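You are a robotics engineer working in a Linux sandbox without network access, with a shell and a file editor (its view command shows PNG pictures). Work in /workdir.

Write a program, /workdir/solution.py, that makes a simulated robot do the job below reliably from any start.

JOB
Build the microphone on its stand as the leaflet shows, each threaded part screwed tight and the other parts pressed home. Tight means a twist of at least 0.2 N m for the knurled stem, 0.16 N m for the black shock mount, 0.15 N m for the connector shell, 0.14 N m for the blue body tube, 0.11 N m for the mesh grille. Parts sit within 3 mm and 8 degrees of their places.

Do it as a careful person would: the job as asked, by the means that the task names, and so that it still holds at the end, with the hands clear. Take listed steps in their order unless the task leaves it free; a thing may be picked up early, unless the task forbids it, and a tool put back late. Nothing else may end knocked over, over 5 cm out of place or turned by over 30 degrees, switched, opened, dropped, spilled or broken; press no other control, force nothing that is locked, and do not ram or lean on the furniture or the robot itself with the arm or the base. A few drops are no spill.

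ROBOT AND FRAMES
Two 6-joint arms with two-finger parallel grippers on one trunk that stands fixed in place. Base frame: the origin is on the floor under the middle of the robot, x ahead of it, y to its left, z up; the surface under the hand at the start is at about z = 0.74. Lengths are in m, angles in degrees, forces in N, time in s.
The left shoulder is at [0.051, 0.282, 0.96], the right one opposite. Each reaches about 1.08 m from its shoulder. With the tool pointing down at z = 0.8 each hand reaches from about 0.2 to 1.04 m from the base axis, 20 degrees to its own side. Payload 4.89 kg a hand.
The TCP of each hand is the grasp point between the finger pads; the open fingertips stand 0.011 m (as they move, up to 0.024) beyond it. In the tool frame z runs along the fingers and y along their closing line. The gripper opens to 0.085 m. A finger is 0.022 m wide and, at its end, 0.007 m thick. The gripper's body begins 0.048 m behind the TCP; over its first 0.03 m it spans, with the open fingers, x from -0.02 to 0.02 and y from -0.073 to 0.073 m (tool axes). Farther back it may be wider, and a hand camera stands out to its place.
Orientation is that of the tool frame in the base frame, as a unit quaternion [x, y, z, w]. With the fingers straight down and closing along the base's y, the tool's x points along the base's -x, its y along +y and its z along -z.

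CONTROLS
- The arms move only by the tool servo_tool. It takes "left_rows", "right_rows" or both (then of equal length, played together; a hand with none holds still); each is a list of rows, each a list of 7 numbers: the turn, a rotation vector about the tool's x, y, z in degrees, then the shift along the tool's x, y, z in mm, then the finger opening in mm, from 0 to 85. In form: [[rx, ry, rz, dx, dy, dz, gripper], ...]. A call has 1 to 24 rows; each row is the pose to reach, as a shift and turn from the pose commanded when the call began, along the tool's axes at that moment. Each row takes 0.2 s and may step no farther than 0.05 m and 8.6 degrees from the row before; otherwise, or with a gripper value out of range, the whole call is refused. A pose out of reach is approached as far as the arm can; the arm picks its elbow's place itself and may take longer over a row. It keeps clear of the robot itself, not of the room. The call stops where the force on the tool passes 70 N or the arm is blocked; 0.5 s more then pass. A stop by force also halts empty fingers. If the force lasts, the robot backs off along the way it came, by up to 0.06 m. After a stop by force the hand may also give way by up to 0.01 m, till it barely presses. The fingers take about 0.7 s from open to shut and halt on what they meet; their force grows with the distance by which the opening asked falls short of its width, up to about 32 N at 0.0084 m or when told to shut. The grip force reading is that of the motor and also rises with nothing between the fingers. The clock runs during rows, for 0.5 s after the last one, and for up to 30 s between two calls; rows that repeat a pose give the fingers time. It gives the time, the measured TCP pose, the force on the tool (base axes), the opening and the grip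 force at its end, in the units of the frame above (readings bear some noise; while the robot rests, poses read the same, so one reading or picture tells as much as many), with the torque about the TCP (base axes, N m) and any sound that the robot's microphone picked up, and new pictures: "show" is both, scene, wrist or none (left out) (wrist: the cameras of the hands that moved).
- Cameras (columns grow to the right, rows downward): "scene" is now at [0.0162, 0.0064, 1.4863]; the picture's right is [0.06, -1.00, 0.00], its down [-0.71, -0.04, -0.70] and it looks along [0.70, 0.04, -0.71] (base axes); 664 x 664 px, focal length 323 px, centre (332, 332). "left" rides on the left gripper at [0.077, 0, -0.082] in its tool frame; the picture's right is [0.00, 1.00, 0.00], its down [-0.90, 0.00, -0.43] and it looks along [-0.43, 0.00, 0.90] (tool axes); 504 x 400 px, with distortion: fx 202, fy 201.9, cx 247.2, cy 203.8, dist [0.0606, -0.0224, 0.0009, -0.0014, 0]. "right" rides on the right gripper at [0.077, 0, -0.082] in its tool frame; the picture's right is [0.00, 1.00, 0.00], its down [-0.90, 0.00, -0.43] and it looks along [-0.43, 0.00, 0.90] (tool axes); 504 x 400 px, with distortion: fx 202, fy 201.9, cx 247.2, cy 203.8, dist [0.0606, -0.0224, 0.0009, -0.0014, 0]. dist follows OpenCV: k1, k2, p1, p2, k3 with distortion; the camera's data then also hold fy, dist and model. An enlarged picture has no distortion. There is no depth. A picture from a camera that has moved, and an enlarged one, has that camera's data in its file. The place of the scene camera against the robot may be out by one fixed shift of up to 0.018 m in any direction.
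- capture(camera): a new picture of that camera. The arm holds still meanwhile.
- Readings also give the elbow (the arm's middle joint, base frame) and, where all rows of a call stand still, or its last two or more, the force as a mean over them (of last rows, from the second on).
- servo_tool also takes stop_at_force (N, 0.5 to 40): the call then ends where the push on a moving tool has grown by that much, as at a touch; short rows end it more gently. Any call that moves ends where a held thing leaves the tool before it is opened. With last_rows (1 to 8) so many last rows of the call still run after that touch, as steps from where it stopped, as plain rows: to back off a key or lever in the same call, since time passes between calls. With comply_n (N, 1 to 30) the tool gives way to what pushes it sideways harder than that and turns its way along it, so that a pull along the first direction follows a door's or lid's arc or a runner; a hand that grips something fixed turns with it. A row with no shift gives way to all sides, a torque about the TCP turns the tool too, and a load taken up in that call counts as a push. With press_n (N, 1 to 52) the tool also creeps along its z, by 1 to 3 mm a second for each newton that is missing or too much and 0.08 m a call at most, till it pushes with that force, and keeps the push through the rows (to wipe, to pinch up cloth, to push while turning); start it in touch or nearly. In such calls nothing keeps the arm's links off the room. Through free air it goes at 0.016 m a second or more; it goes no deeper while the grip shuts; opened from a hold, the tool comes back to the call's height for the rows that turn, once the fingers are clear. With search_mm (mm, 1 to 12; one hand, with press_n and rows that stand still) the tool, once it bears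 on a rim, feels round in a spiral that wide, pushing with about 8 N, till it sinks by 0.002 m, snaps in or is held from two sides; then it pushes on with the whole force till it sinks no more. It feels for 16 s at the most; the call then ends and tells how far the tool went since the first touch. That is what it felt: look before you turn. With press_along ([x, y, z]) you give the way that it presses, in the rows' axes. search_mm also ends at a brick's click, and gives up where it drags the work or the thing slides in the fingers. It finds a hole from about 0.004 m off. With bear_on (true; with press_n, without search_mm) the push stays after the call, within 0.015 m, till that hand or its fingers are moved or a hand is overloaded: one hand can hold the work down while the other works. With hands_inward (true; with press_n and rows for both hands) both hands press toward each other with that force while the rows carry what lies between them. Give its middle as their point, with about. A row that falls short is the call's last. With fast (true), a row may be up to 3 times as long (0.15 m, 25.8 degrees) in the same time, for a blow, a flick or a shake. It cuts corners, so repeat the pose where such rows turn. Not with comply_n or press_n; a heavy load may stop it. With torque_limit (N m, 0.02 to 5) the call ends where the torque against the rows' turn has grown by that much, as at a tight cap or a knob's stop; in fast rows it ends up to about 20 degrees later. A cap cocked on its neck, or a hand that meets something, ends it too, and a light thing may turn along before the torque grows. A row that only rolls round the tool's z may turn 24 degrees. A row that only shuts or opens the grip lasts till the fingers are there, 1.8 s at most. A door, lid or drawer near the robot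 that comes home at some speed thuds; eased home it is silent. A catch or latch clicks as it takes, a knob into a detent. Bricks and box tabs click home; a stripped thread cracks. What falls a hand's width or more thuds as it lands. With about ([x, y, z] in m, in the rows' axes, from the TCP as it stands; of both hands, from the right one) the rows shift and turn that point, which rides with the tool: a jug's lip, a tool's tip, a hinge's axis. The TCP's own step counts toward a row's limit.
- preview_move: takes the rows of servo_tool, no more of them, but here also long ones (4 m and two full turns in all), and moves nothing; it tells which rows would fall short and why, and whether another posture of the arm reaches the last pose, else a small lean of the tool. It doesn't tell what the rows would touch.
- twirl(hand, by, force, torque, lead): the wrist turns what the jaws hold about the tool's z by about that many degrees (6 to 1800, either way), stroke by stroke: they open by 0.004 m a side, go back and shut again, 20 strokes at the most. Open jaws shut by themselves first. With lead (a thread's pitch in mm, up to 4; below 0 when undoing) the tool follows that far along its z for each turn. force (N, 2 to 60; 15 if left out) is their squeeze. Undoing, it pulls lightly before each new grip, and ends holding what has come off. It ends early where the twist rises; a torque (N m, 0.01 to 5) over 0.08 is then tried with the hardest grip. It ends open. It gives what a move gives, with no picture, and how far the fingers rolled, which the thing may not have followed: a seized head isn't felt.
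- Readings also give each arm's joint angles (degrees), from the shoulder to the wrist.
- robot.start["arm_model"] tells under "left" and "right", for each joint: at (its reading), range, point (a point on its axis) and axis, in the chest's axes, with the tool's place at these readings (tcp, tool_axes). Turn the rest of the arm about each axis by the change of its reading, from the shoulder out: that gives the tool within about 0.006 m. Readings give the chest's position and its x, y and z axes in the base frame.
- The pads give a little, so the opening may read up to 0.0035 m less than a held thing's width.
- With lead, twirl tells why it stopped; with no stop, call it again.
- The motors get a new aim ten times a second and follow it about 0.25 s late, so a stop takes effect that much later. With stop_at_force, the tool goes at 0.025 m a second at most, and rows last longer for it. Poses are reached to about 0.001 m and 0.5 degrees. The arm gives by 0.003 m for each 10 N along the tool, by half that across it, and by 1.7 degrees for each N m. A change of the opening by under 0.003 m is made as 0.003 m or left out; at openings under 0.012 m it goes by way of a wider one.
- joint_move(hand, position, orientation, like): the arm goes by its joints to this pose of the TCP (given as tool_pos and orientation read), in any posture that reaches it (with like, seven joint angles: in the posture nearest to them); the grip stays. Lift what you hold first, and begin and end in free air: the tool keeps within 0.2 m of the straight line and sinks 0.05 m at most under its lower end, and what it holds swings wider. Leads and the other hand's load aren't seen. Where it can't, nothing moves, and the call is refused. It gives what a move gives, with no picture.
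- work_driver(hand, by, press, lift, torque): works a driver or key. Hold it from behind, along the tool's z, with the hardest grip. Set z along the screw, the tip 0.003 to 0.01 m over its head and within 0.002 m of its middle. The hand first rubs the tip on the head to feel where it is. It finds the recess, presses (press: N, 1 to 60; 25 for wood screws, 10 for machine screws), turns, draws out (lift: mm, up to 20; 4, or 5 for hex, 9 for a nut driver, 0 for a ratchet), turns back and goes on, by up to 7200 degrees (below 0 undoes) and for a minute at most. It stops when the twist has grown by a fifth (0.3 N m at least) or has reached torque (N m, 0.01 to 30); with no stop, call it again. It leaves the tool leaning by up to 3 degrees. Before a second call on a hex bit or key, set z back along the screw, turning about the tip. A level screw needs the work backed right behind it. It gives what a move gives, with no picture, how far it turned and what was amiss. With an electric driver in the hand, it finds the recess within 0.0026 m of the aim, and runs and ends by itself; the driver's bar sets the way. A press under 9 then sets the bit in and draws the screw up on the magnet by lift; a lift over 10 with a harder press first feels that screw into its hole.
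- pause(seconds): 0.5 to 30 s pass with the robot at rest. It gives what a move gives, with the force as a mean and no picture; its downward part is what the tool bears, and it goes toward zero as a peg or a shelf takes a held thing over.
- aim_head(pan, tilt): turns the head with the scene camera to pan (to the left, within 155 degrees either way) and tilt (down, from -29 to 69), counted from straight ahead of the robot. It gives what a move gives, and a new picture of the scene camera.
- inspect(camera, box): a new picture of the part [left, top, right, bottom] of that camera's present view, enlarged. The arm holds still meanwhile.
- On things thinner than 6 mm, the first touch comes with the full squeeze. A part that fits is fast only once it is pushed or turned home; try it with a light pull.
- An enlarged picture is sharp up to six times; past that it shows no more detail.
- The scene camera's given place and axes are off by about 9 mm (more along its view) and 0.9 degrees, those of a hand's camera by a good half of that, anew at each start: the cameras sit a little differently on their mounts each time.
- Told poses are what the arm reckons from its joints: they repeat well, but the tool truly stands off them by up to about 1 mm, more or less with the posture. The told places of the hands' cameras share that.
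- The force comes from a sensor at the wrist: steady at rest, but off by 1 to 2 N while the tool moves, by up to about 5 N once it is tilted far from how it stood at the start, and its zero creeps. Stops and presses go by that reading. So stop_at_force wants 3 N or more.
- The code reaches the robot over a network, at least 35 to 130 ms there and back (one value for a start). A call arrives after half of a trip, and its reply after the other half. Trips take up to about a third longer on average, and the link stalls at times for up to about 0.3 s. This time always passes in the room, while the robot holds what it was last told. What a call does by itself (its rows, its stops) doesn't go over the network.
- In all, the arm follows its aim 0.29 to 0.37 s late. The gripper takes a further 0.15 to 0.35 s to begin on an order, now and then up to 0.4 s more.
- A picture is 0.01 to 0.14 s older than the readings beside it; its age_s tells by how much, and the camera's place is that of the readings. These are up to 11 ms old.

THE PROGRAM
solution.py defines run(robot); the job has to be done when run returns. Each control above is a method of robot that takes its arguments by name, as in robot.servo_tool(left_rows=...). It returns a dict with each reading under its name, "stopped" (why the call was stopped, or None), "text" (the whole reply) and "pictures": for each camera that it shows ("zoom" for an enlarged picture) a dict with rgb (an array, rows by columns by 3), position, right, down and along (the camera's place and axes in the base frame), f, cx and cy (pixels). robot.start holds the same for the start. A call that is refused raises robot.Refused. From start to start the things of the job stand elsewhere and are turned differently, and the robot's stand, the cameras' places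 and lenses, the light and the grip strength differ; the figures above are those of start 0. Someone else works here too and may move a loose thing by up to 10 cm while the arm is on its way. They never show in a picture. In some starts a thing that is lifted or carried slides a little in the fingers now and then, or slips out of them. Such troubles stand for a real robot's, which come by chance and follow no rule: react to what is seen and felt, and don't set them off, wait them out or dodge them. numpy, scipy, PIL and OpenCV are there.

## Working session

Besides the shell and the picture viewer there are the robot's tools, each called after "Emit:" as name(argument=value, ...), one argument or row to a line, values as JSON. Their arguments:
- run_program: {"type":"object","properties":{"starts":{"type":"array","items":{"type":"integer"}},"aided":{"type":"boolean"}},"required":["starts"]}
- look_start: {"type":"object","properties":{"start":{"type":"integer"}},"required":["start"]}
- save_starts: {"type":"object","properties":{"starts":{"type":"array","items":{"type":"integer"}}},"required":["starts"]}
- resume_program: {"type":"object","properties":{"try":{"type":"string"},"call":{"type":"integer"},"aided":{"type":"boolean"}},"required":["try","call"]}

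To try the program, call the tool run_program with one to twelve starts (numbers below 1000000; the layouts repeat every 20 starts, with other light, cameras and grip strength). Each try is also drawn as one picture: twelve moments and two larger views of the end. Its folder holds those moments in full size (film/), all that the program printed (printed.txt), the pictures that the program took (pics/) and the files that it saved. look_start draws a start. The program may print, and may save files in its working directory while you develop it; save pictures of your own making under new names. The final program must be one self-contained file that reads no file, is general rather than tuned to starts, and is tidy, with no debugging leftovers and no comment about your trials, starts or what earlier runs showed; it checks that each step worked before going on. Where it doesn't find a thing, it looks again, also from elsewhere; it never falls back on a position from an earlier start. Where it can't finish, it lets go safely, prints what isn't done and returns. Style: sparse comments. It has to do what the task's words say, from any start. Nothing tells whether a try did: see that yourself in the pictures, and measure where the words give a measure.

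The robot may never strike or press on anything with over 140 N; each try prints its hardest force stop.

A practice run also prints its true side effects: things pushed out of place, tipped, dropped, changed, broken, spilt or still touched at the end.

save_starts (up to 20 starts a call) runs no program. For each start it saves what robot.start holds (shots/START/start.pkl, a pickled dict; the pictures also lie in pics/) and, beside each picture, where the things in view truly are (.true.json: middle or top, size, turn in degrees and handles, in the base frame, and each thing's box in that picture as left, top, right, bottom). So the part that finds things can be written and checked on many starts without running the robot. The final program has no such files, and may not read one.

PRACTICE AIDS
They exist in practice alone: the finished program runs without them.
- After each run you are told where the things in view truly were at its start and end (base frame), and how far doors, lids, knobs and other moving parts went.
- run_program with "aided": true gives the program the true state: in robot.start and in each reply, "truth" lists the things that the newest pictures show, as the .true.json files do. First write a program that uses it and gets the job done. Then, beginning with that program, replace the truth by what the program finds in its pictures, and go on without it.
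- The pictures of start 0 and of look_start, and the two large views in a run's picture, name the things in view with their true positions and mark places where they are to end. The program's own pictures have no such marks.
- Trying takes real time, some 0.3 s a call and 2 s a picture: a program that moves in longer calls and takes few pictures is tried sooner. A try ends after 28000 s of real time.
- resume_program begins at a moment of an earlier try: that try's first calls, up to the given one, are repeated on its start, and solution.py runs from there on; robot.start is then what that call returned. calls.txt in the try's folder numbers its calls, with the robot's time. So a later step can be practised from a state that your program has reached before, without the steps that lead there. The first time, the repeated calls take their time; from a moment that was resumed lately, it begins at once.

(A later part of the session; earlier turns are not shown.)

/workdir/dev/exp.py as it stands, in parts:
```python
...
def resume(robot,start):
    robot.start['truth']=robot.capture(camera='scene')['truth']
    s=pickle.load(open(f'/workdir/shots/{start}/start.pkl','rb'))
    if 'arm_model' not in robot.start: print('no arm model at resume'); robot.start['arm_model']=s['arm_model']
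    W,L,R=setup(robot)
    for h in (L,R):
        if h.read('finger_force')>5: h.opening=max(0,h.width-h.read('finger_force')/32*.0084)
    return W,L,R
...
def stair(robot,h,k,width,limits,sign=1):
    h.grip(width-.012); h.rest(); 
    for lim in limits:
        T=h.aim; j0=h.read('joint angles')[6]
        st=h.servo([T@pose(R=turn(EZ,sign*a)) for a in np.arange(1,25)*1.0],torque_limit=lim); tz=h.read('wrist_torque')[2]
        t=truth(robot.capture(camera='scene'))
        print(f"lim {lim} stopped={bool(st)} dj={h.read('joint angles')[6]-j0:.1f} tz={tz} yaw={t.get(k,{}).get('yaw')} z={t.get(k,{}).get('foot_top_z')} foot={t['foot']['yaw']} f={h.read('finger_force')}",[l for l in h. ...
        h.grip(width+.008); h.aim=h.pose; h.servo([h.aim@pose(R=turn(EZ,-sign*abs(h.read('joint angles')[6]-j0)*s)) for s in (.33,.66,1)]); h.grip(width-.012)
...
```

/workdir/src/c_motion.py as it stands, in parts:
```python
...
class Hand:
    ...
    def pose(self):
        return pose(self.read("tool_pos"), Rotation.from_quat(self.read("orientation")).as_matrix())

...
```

```bash
cd /workdir && cat > dev/pr.sh <<'EOF'
#!/bin/bash
sed 's/the commanded pose[^"]*//; s/the force on the tool changed by as much as was asked/TOUCH/' /workdir/runs/$1*/printed.txt
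EOF
chmod +x dev/pr.sh; dev/pr.sh 014 | head -18; tail -3 runs/014_start18/calls.txt
```

```text
  hop [0. 0.] landed [-0.3 -0.2 -3.6]  [-0.4  0.1 -0.4]
in t=443.6 p=[0.5842, -0.0017, 0.8667] F=[-0.6, 0.7, 0.6] T=[0.03, -0.23, 0.01] w=0.0472 f=32.8 j6=42.3 ["stopped in row 19 (left hand): TOUCH; "]
   truth shell ([0.584, -0.002, 0.85], 5.0, 0, [0.828, 0.872])
twirl t=486.9 p=[0.5836, -0.002, 0.8647] F=[-1.0, 0.4, -0.7] T=[-0.04, -0.14, -0.02] w=0.07 f=0.0 j6=-137.6 ['fingers rolled: 720.0', 'strokes: 5']
   truth shell ([0.584, -0.002, 0.848], 4.0, 0, [0.826, 0.87])
   truth foot ([0.584, -0.002, 0.772], -90.0, 0, [0.752, 0.793])
twirl t=524.6 p=[0.5834, -0.0017, 0.8639] F=[-1.1, -0.5, -0.8] T=[0.09, -0.16, 0.0] w=0.0696 f=0.0 j6=-74.9 ['fingers rolled: 317.0', 'strokes: 4', 'stopped: the twist at the wrist rose to the torque asked for']
   truth shell ([0.584, -0.002, 0.847], 2.0, 0, [0.825, 0.869])
   truth foot ([0.584, -0.002, 0.772], -90.0, 0, [0.752, 0.793])
CALL 10
  room 0.0035458333740043813
grip transformer t=538.3 p=[0.6092, 0.348, 0.7767] F=[-1.0, -0.5, 0.6] T=[0.09, -0.11, 0.01] w=0.034 f=31.8 j6=18.7 
   truth transformer ([0.584, -0.002, 0.887], -90.0, 0, [0.874, 0.9])
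   truth shell ([0.584, -0.002, 0.847], 2.0, 0, [0.825, 0.869])
[-2.4  0.4 -3.2] True [-1.3  0.4 -0.6]
[-1.8 -0.2 -3.2] True [-1.   0.6  0.2]
[-0.7  0.2 -3.7] True [ 0.  0. -1.]
[-0.5  0.7 -3.7] True [-0.2  0.4  0.3]
282 696.1 s servo_tool
283 697.5 s servo_tool
284 697.5 s capture
```

```bash
cd /workdir
cat > solution.py <<'EOF'
import sys; sys.path.insert(0,'/workdir/dev')
from exp import *
def run(robot):
    W,L,R=resume(robot,18)
    stair(robot,L,'stem',.026,[.1,.1,.15,.15,.2,.2],-1)
    stair(robot,L,'stem',.026,[.1,.1,.15,.15,.2,.2,.25,.25,.3,.3,.4,.4,.5,.5,.6,.6,.8,.8,1.0,1.0])
EOF
```

```text
(no output)
```

Emit:
resume_program(
  try="009_start18",
  call=76,
  aided=true,
)

```text
start 18: the program ran to its end; ended at 430 s after 135 calls; force stops 0; side effects: studio mic stem is still touched; picture: runs/015_start18/film.png
truly, at the start (base frame, m): heavy round stand foot middle [0.584, -0.002, 0.772], turned -90.0 degrees; red rubber damper middle [0.401, -0.035, 0.757], turned 9.0 degrees; knurled stem middle [0.562, 0.279, 0.765], turned -149.0 degrees; black shock mount middle [0.478, 0.254, 0.767], turned -167.0 degrees; connector shell middle [0.496, 0.352, 0.774], turned 5.0 degrees; copper output transformer middle [0.61, 0.348, 0.764], turned 25.0 degrees; green circuit board middle [0.425, -0.35, 0.757], turned -72.0 degrees; blue body tube middle [0.578, -0.161, 0.776], turned 96.0 degrees; cream capsule deck middle [0.719, -0.333, 0.766], turned -37.0 degrees; gold microphone capsule middle [0.58, -0.308, 0.758], turned 107.0 degrees; mesh grille middle [0.632, -0.365, 0.777], turned -175.0 degrees; pop screen middle [0.467, -0.301, 0.878], turned -90.0 degrees; microphone work board middle [0.659, -0.002, 0.754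], turned -90.0 degrees; microphone leaflet middle [0.82, -0.003, 0.885], turned -90.0 degrees
truly, at the end (base frame, m): heavy round stand foot middle [0.584, -0.002, 0.772], turned -90.0 degrees; red rubber damper middle [0.585, -0.002, 0.777], turned 1.0 degrees; knurled stem middle [0.584, -0.002, 0.801], turned 7.0 degrees; black shock mount middle [0.478, 0.254, 0.767], turned -167.0 degrees; connector shell middle [0.496, 0.352, 0.774], turned 5.0 degrees; copper output transformer middle [0.61, 0.348, 0.764], turned 25.0 degrees; green circuit board middle [0.424, -0.35, 0.757], turned -73.0 degrees; blue body tube middle [0.575, -0.161, 0.776], turned -177.0 degrees; cream capsule deck middle [0.719, -0.334, 0.766], turned -37.0 degrees; gold microphone capsule middle [0.58, -0.308, 0.758], turned 108.0 degrees; mesh grille middle [0.632, -0.362, 0.777], turned 99.0 degrees; pop screen middle [0.467, -0.301, 0.878], turned -90.0 degrees; microphone work board middle [0.659, -0.002, 0.754], turned -90.0 degrees; microphone leaflet middle [0.82, -0.003, 0.885], turned -90.0 degrees
lim 0.1 stopped=True dj=0.6 tz=0.19 yaw=19.0 z=[0.782, 0.82] foot=-90.0 f=37.5 []
lim 0.1 stopped=True dj=0.6 tz=0.23 yaw=20.0 z=[0.782, 0.82] foot=-90.0 f=37.3 []
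lim 0.15 stopped=True dj=0.7 tz=0.23 yaw=20.0 z=[0.782, 0.82] foot=-90.0 f=36.8 []
lim 0.15 stopped=True dj=0.7 tz=0.2 yaw=21.0 z=[0.782, 0.82] foot=-90.0 f=37.7 []
lim 0.2 stopped=False dj=24.2 tz=-0.03 yaw=44.0 z=[0.782, 0.82] foot=-90.0 f=37.3 []
lim 0.2 stopped=False dj=24.1 tz=0.0 yaw=68.0 z=[0.782, 0.82] foot=-90.0 f=37.8 []
lim 0.1 stopped=False dj=-23.9 tz=0.03 yaw=44.0 z=[0.782, 0.82] foot=-90.0 f=37.1 []
lim 0.1 stopped=True dj=-13.2 tz=0.09 yaw=31.0 z=[0.782, 0.82] foot=-90.0 f=37.5 []
lim 0.15 stopped=True dj=-8.6 tz=-0.02 yaw=23.0 z=[0.782, 0.82] foot=-90.0 f=37.7 []
lim 0.15 stopped=True dj=-1.8 tz=0.05 yaw=21.0 z=[0.782, 0.82] foot=-90.0 f=37.8 []
lim 0.2 stopped=True dj=-1.4 tz=-0.23 yaw=20.0 z=[0.782, 0.82] foot=-90.0 f=37.7 []
lim 0.2 stopped=True dj=-0.6 tz=-0.19 yaw=19.0 z=[0.782, 0.82] foot=-90.0 f=37.8 []
lim 0.25 stopped=True dj=-0.7 tz=-0.2 yaw=18.0 z=[0.782, 0.82] foot=-90.0 f=37.4 []
lim 0.25 stopped=True dj=-0.7 tz=-0.28 yaw=18.0 z=[0.782, 0.82] foot=-90.0 f=37.5 []
lim 0.3 stopped=True dj=-3.1 tz=0.01 yaw=17.0 z=[0.782, 0.82] foot=-90.0 f=36.8 []
lim 0.3 stopped=True dj=-3.5 tz=-0.05 yaw=17.0 z=[0.782, 0.82] foot=-90.0 f=37.7 []
lim 0.4 stopped=True dj=-17.8 tz=0.07 yaw=15.0 z=[0.782, 0.82] foot=-90.0 f=37.8 []
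lim 0.4 stopped=True dj=-18.3 tz=0.01 yaw=14.0 z=[0.782, 0.82] foot=-90.0 f=38.1 []
lim 0.5 stopped=False dj=-23.2 tz=0.43 yaw=12.0 z=[0.782, 0.82] foot=-90.0 f=37.9 []
lim 0.5 stopped=False dj=-23.1 tz=0.41 yaw=11.0 z=[0.782, 0.82] foot=-90.0 f=37.3 []
lim 0.6 stopped=False dj=-23.2 tz=0.42 yaw=10.0 z=[0.782, 0.82] foot=-90.0 f=37.8 []
lim 0.6 stopped=False dj=-23.3 tz=0.36 yaw=9.0 z=[0.782, 0.82] foot=-90.0 f=38.1 []
lim 0.8 stopped=False dj=-23.1 tz=0.37 yaw=8.0 z=[0.782, 0.82] foot=-90.0 f=38.1 []
lim 0.8 stopped=False dj=-23.4 tz=0.36 yaw=8.0 z=[0.782, 0.82] foot=-90.0 f=37.5 []
lim 1.0 stopped=False dj=-23.5 tz=0.37 yaw=7.0 z=[0.782, 0.82] foot=-90.0 f=37.3 []
lim 1.0 stopped=False dj=-23.4 tz=0.32 yaw=7.0 z=[0.782, 0.82] foot=-90.0 f=37.6 []
```

```bash
cd /workdir && dev/pr.sh 015 | head -8
```

```text
lim 0.1 stopped=True dj=0.6 tz=0.19 yaw=19.0 z=[0.782, 0.82] foot=-90.0 f=37.5 []
lim 0.1 stopped=True dj=0.6 tz=0.23 yaw=20.0 z=[0.782, 0.82] foot=-90.0 f=37.3 []
lim 0.15 stopped=True dj=0.7 tz=0.23 yaw=20.0 z=[0.782, 0.82] foot=-90.0 f=36.8 []
lim 0.15 stopped=True dj=0.7 tz=0.2 yaw=21.0 z=[0.782, 0.82] foot=-90.0 f=37.7 []
lim 0.2 stopped=False dj=24.2 tz=-0.03 yaw=44.0 z=[0.782, 0.82] foot=-90.0 f=37.3 []
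lim 0.2 stopped=False dj=24.1 tz=0.0 yaw=68.0 z=[0.782, 0.82] foot=-90.0 f=37.8 []
lim 0.1 stopped=False dj=-23.9 tz=0.03 yaw=44.0 z=[0.782, 0.82] foot=-90.0 f=37.1 []
lim 0.1 stopped=True dj=-13.2 tz=0.09 yaw=31.0 z=[0.782, 0.82] foot=-90.0 f=37.5 []
```

```bash
cd /workdir; ls; wc -l src/*.py dev/*.py
```

```text
dev
pics
runs
shots
solution.py
src
start0
  119 src/a_geom.py
  109 src/b_arm.py
  191 src/c_motion.py
   66 dev/base.py
  135 dev/exp.py
   18 dev/mont.py
  638 total
```

```bash
cd /workdir; cat src/a_geom.py src/b_arm.py src/c_motion.py
```

```text
"""Builds the studio microphone on its stand, step by step as its leaflet shows."""
import cv2
import numpy as np
from scipy import ndimage
from scipy.spatial.transform import Rotation

MM = 0.001
EX, EY, EZ = np.eye(3)
DOWN = np.diag([-1.0, 1.0, -1.0])


class Trouble(Exception):
    """A step went wrong and may be tried again."""


# ---------------------------------------------------------------- geometry

def unit(v):
    v = np.asarray(v, float)
    return v / np.maximum(np.linalg.norm(v, axis=-1, keepdims=True), 1e-12)


def norm(v):
    return np.linalg.norm(v, axis=-1)


def turn(axis, degrees):
    return Rotation.from_rotvec(np.multiply.outer(np.radians(degrees), axis)).as_matrix()


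def rotvec(R):
    return Rotation.from_matrix(R).as_rotvec(degrees=True)


def wrap(degrees, period=360.0):
    return (degrees + period / 2) % period - period / 2


def heading(v):
    return np.degrees(np.arctan2(v[..., 1], v[..., 0]))


def angle_between(a, b):
    return np.degrees(np.arccos(np.clip(np.sum(unit(a) * unit(b), axis=-1), -1, 1)))


def pose(p=(0, 0, 0), R=np.eye(3)):
    p, R = np.asarray(p, float), np.asarray(R, float)
    T = np.zeros(np.broadcast_shapes(p.shape[:-1], R.shape[:-2]) + (4, 4))
    T[..., :3, :3], T[..., :3, 3], T[..., 3, 3] = R, p, 1
    return T


def pos(T):
    return T[..., :3, 3]


def rot(T):
    return T[..., :3, :3]


def axis_of(T, i=2):
    return T[..., :3, i]


def inv(T):
    Rt = np.swapaxes(rot(T), -1, -2)
    return pose(-(Rt @ pos(T)[..., None])[..., 0], Rt)


def apply(T, points):
    return points @ np.swapaxes(rot(T), -1, -2) + pos(T)[..., None, :]


def shifted(T, by):
    return pose(pos(T) + by, rot(T))


def twist(x):
    """The pose for a shift x[:3] and a rotation vector x[3:], in radians."""
    return pose(x[:3], Rotation.from_rotvec(x[3:]).as_matrix())


def swing(a, b):
    """The least rotation that takes direction a to direction b."""
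    n = np.cross(a, b)
    if norm(n) < 1e-9:
        n = np.cross(a, EX if abs(unit(a)[0]) < 0.9 else EY)
    return turn(unit(n), angle_between(a, b))


def between(A, B, n):
    """n poses on the straight way from A to B, the last one being B."""
    s = np.arange(1, n + 1)[:, None] / n
    w = np.radians(rotvec(rot(A).T @ rot(B)))
    return pose(pos(A) + s * (pos(B) - pos(A)), rot(A) @ Rotation.from_rotvec(s * w).as_matrix())


def gap(A, B):
    """Distance and angle between poses."""
    trace = np.sum(rot(A) * rot(B), axis=(-1, -2))
    return norm(pos(A) - pos(B)), np.degrees(np.arccos(np.clip((trace - 1) / 2, -1, 1)))


class Solid:
    """An obstacle: a box (three half sizes) or a cylinder along its z (radius, half height)."""

    def __init__(self, T, half):
        self.T, self.half = T, np.asarray(half, float)

    def distance(self, points):
        q = np.abs((points - pos(self.T)) @ rot(self.T))
        if len(self.half) == 2:
            q = np.stack([np.hypot(q[..., 0], q[..., 1]), q[..., 2]], axis=-1)
        q = q - self.half
        return norm(np.maximum(q, 0)) + np.minimum(q.max(axis=-1), 0)

    def at(self, T):
        return Solid(T @ self.T, self.half)
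from a_geom import *
# ---------------------------------------------------------------- the robot's body

CAMERA = pose([0.077, 0, -0.082], turn(EY, -25.45) @ turn(EZ, 90))


def fingertip(opening):
    """How far the fingertips stand beyond the TCP."""
    return np.sqrt(0.057 ** 2 - (opening / 2 - 0.0058) ** 2) - 0.0327


def ball_row(a, b, radius, count):
    return [(*(np.array(a) + s * np.subtract(b, a)), radius) for s in np.linspace(0, 1, count)]


def finger_balls(opening):
    half, tip, balls = opening / 2 / MM, fingertip(opening) / MM, []
    for side in (-1, 1):
        for x in (-7.5, 0, 7.5):
            balls += ball_row((x, side * (half + 3.7), tip - 3.7), (x, side * (half + 3.7), tip - 34), 3.7, 6)
        for x in (-3.5, 3.5):
            balls += ball_row((x, side * (half + 9), tip - 11), (x, side * (half + 9), tip - 34), 5, 4)
    return np.array(balls) * MM


def hand_balls(opening):
    half, tip, balls = opening / 2 / MM, fingertip(opening) / MM, []
    for side in (-1, 1):
        for x in (-7, 7):
            balls += ball_row((x, side * (half + 8), tip - 45), (x, side * (half + 22), tip - 51), 10, 2)
            balls += ball_row((x, side * (half + 22), tip - 51), (x, side * 61, -80), 11, 4)[1:]
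        for x in (-10, 10):
            balls += ball_row((x, side * (half + 7), tip - 48), (x, side * 14, -78), 10, 4)
        balls += ball_row((0, side * 12, -68), (0, side * 22, -88), 22, 2)
    balls += ball_row((0, 0, -128), (0, 0, -190), 43, 4)
    balls += [(82, 0, -101, 26), (55, 0, -113, 14), (-42, 0, -97, 22), (-42, 0, -112, 22)]
    return np.array(balls) * MM


class Chain:
    """Kinematics of one arm with its elbow up; the right arm is the mirror image of the left."""

    def __init__(self, model, chest):
        point, axis = np.array(model["point"]), np.array(model["axis"])
        self.mirror = np.array([1, np.sign(point[0, 1]), 1])
        self.base = (point[0] + chest) * self.mirror
        self.limits = np.delete(np.array(model["range"]), 2, axis=0)
        across = axis[1]
        flat = lambda v: norm(v - across * (v @ across))
        self.upper, self.fore = flat(point[3] - point[1]), flat(point[4] - point[3])
        self.offset = abs((point[5] - point[0]) @ across)
        self.link = abs((point[6] - point[5]) @ axis[5])
        self.tool = abs((np.array(model["tcp"]) - point[5]) @ axis[6])

    def inverse(self, T):
        """Joint angles for poses, and how far they stay from limits and singularities, in degrees."""
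        x, z = axis_of(T, 0) * self.mirror, axis_of(T) * self.mirror
        w = pos(T) * self.mirror - self.tool * z - self.base
        r = np.maximum(norm(w[..., :2]), self.offset + 1e-6)
        pan = np.arctan2(w[..., 1], w[..., 0]) + np.arcsin(self.offset / r)
        e, n = self._plane(pan)
        dip = np.arctan2(-np.sum(z * e, -1), -z[..., 2])
        link = e * np.cos(dip)[..., None] - EZ * np.sin(dip)[..., None]
        w = w - self.link * link
        out, up = np.sum(w * e, -1), w[..., 2]
        bend = (out ** 2 + up ** 2 - self.upper ** 2 - self.fore ** 2) / (2 * self.upper * self.fore)
        elbow = np.arccos(np.clip(bend, -1, 1))
        lift = np.arctan2(out, up) - np.arctan2(self.fore * np.sin(elbow), self.upper + self.fore * np.cos(elbow))
        q = np.degrees(np.stack([
            -pan, lift, elbow, lift + elbow - dip, np.arccos(np.clip(-np.sum(z * n, -1), -1, 1)),
            np.arctan2(np.sum(x * np.cross(z, link), -1), -np.sum(x * link, -1))], axis=-1))
        slack = np.minimum(q - self.limits[:, 0], self.limits[:, 1] - q).min(axis=-1)
        for room in (q[..., 2] - 12, 152 - q[..., 2], q[..., 4] - 10, 145 - q[..., 4], (r - 0.2) * 500):
            slack = np.minimum(slack, room)
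        return q, slack

    @staticmethod
    def _plane(pan):
        c, s, o = np.cos(pan), np.sin(pan), np.zeros_like(pan)
        return np.stack([c, s, o], -1), np.stack([-s, c, o], -1)

    def _joints(self, q):
        a = np.radians(q)[..., None]
        e, n = self._plane(-a[..., 0, 0])
        lift, fore = a[..., 1, :], a[..., 1, :] + a[..., 2, :]
        dip = fore - a[..., 3, :]
        elbow = self.base + self.upper * (e * np.sin(lift) + EZ * np.cos(lift))
        wrist = elbow + self.fore * (e * np.sin(fore) + EZ * np.cos(fore))
        link = e * np.cos(dip) - EZ * np.sin(dip)
        z = -(e * np.sin(dip) + EZ * np.cos(dip)) * np.sin(a[..., 4, :]) - n * np.cos(a[..., 4, :])
        x = -link * np.cos(a[..., 5, :]) + np.cross(z, link) * np.sin(a[..., 5, :])
        return n, elbow, wrist, link, z, x

    def forward(self, q):
        n, _, wrist, link, z, x = self._joints(q)
        p = wrist - self.offset * n + self.link * link + self.tool * z
        x, z = x * self.mirror, z * self.mirror
        return pose(p * self.mirror, np.stack([x, np.cross(z, x), z], axis=-1))

    def balls(self, q):
        """Centres and radii of balls that cover the arm's links."""
        n, elbow, wrist, link, z, _ = self._joints(q)
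        corner = wrist - self.offset * n
        head = corner + self.link * link
        rods = [(self.base - 0.138 * n, elbow - 0.138 * n, 0.07, 7), (elbow - 0.16 * n, elbow, 0.07, 3),
                (elbow, wrist, 0.052, 11), (wrist + 0.025 * n, corner, 0.054, 5),
                (corner - 0.025 * link, head, 0.052, 4), (head - 0.025 * z, head + 0.04 * z, 0.052, 3)]
        centres = [a + s * (b - a) for a, b, _, count in rods for s in np.linspace(0, 1, count)]
        return np.stack(centres, axis=-2) * self.mirror, np.repeat([r[2] for r in rods], [r[3] for r in rods])
from b_arm import *
# ---------------------------------------------------------------- moving the hands

SKIN = 3 * MM


class Hand:
    """One arm: its readings, the pose last commanded, and moves that keep clear of the room."""

    def __init__(self, robot, name, world):
        self.robot, self.name, self.world = robot, name, world
        self.chain = Chain(robot.start["arm_model"][name], np.array(robot.start["chest position"]))
        self.side = self.chain.mirror[1]
        self.reply = robot.start
        self.aim = self.pose
        self.opening = min(self.width, 0.085)
        self.load = np.zeros((0, 4))
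        self.mount = np.eye(4)
        self.other = None

    def read(self, key):
        return np.array(self.reply[f"{self.name}_{key}"])

    @property
    def pose(self):
        return pose(self.read("tool_pos"), Rotation.from_quat(self.read("orientation")).as_matrix())

    @property
    def width(self):
        return float(self.read("width"))

    @property
    def force(self):
        return self.read("force")

    def clearance(self, T, opening=None, load=None, ignore=()):
        """The least distance to anything for each pose; below zero where a pose can't be taken."""
        opening = self.opening if opening is None else opening
        load = self.load if load is None else load
        q, slack = self.chain.inverse(T)
        room = np.minimum(slack, 10) * 0.01
        ok = np.flatnonzero(room > 0)
        body = hand_balls(opening)
        small = np.vstack([finger_balls(opening), load])
        solids = self.world.solids(ignore)
        for balls, margin in ((body, 3 * MM), (None, 12 * MM), (small, 0)):
            if balls is None:
                centres, radii = self.chain.balls(q[ok])
            else:
                centres, radii = apply(T[ok], balls[:, :3]), balls[:, 3]
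            room[ok] = np.minimum(room[ok], self._room(centres, radii + margin, solids))
            ok = ok[room[ok] > -0.01]
        return room

    def _room(self, centres, radii, solids):
        room = (centres[..., 2] - radii - self.world.ground(centres)).min(axis=-1, initial=1)
        if not len(room):
            return room
        low, high = centres.min(axis=1) - radii.max(), centres.max(axis=1) + radii.max()
        for solid in solids:
            away = norm(np.maximum(0, np.maximum(low - pos(solid.T), pos(solid.T) - high)))
            near = np.flatnonzero(away < norm(solid.half) + 0.04)
            room[near] = np.minimum(room[near], (solid.distance(centres[near]) - radii - SKIN).min(axis=-1))
        for *centre, radius in self.other.outline():
            near = np.flatnonzero(norm(np.maximum(0, np.maximum(low - centre, centre - high))) < radius + 0.04)
            room[near] = np.minimum(room[near], (norm(centres[near] - centre) - radii - radius - 0.01).min(axis=-1))
        return np.minimum(room, 0.04)

    def outline(self):
        """Balls that cover this arm as it stands."""
        centres, radii = self.chain.balls(self.chain.inverse(self.aim)[0])
        hand = np.array([(0, 0, 0, 30), (0, 40, -5, 28), (0, -40, -5, 28), (0, 45, -60, 42), (0, -45, -60, 42),
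                         (0, 0, -105, 62), (0, 0, -170, 48), (82, 0, -101, 28)]) * MM
        hand = np.vstack([hand, self.load])
        return np.column_stack([np.vstack([centres, apply(self.aim, hand[:, :3])]), np.append(radii, hand[:, 3])])

    def _arc(self, A, B):
        """Poses on the straight way in joint space."""
        qa, qb = self.chain.inverse(A)[0], self.chain.inverse(B)[0]
        n = int(max(np.abs(qb - qa).max() / 2.5, gap(A, B)[0] / 0.01)) + 1
        path = self.chain.forward(qa + (qb - qa) * np.arange(1, n + 1)[:, None] / n)
        path[-1] = B
        return path

    @staticmethod
    def _line(A, B):
        distance, angle = gap(A, B)
        return between(A, B, int(max(distance / 0.01, angle / 2.5)) + 1)

    def _smooth(self, path):
        q = self.chain.inverse(path)[0]
        return np.abs(np.diff(q, axis=0)).max(initial=0) < 25

    def _routes(self, A, B):
        yield [self._line(A, B)]
        yield [self._arc(A, B)]
        top = max(pos(A)[2], pos(B)[2])
        backs = [[T] + [T @ pose([0, 0, -d]) for d in (0.05, 0.12)] for T in (A, B)]
        for rise in (0.0, 0.03, 0.07, 0.12, 0.2, 0.3):
            for i, j in ((0, 0), (1, 1), (2, 0), (0, 2), (2, 2)):
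                a, b = backs[0][i], backs[1][j]
                a2, b2 = (shifted(T, EZ * max(0, top + rise - pos(T)[2])) for T in (a, b))
                out, back = [self._line(A, a), self._line(a, a2)], [self._line(b2, b), self._line(b, B)]
                if i == 0:
                    yield out + [self._line(a2, b2)] + back
                yield out + [self._arc(a2, b2)] + back
        rng = np.random.default_rng(0)
        for _ in range(250):
            a, b = (shifted(T, rng.normal(0, 0.05, 3) + EZ * rng.uniform(0.02, 0.25)) for T in (A, B))
            via = pose((pos(a) + pos(b)) / 2 + rng.normal(0, 0.08, 3) + EZ * 0.08, turn(EZ, rng.uniform(-90, 90)) @ DOWN)
            yield [self._line(A, a), self._arc(a, via), self._arc(via, b), self._line(b, B)]

    def route(self, B, ignore=()):
        """Legs of a free way to B, or None."""
        A = self.aim
        ends = self.clearance(np.stack([A, B]), ignore=ignore)
        for legs in self._routes(A, B):
            path = np.concatenate(legs)
            wanted = np.full(len(path), 0.012)
            for T, room in zip((A, B), ends):
                distance, angle = gap(path, T)
                wanted = np.minimum(wanted, room - 1.5 * MM + 0.1 * (distance + angle * MM))
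            if self._smooth(np.concatenate([[A], path])) and all(
                    np.all(self.clearance(path[k], ignore=ignore) >= wanted[k])
                    for k in (slice(None, None, 6), slice(None))):
                return legs
        return None

    def travel(self, T, ignore=()):
        legs = self.route(T, ignore)
        if legs is None:
            raise Trouble(f"the {self.name} hand has no free way")
        stride = 3 if len(self.load) else 4
        path = [P for leg in legs for P in leg[::-1][::stride][::-1]]
        self.follow(path)

    def follow(self, path):
        """Plays poses in free air, cut into steps that the controller accepts."""
        steps, last = [], self.aim
        for T in path:
            distance, angle = gap(last, T)
            if distance > 1e-5 or angle > 0.01:
                steps += list(between(last, T, int(max(distance / 0.045, angle / 8.2)) + 1))
            last = T
        while steps:
            count = min(len(steps), 20)
            self.servo(steps[:count])
            steps = steps[count:]
            if self.reply["stopped"]:
                self.rest()
                self.aim = self.pose
                raise Trouble(f"the {self.name} hand {self.reply_stop}")

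    def servo(self, poses, **options):
        local = inv(self.aim) @ np.array(poses)
        rows = np.column_stack([rotvec(rot(local)), pos(local) / MM, np.full(len(local), self.opening / MM)])
        self.reply = self.robot.servo_tool(**{f"{self.name}_rows": rows.tolist()}, **options)
        self.reply_stop = self.reply["stopped"]
        self.aim = self.pose if self.reply_stop or options else poses[-1]
        return self.reply_stop

    def rest(self, seconds=0.5):
        self.reply = self.robot.pause(seconds=seconds)

    def line(self, T, step=0.02):
        self.follow(between(self.aim, T, int(gap(self.aim, T)[0] / step) + 1))

    def settle(self, T):
        """Goes straight to a pose in free air, and takes out the drift between command and reading."""
        self.line(T, 0.01)
        self.rest()
        error = pos(self.pose) - pos(T)
        self.aim = pose(pos(T) + error * (0.5 if norm(error) < MM else 1), rot(self.pose))
        self.servo([T])

    def touch(self, way, step=0.3 * MM, force=3.0):
        """Shifts by a vector until the tool touches something, and tells whether it did."""
        start, left = self.aim, norm(way)
        while left > 1e-6:
            part = min(left, 24 * step)
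            goal = shifted(self.aim, unit(way) * part)
            if self.servo(between(self.aim, goal, int(np.ceil(part / step - 1e-6))), stop_at_force=force):
                if "commanded pose now lies on the row" in self.reply_stop:
                    self.aim = shifted(start, unit(way) * ((pos(self.pose) - pos(start)) @ unit(way)))
                return True
            self.aim, left = goal, left - part
        return False

    def grip(self, opening):
        self.opening = float(np.clip(opening, 0, 0.085))
        self.servo([self.aim])
```

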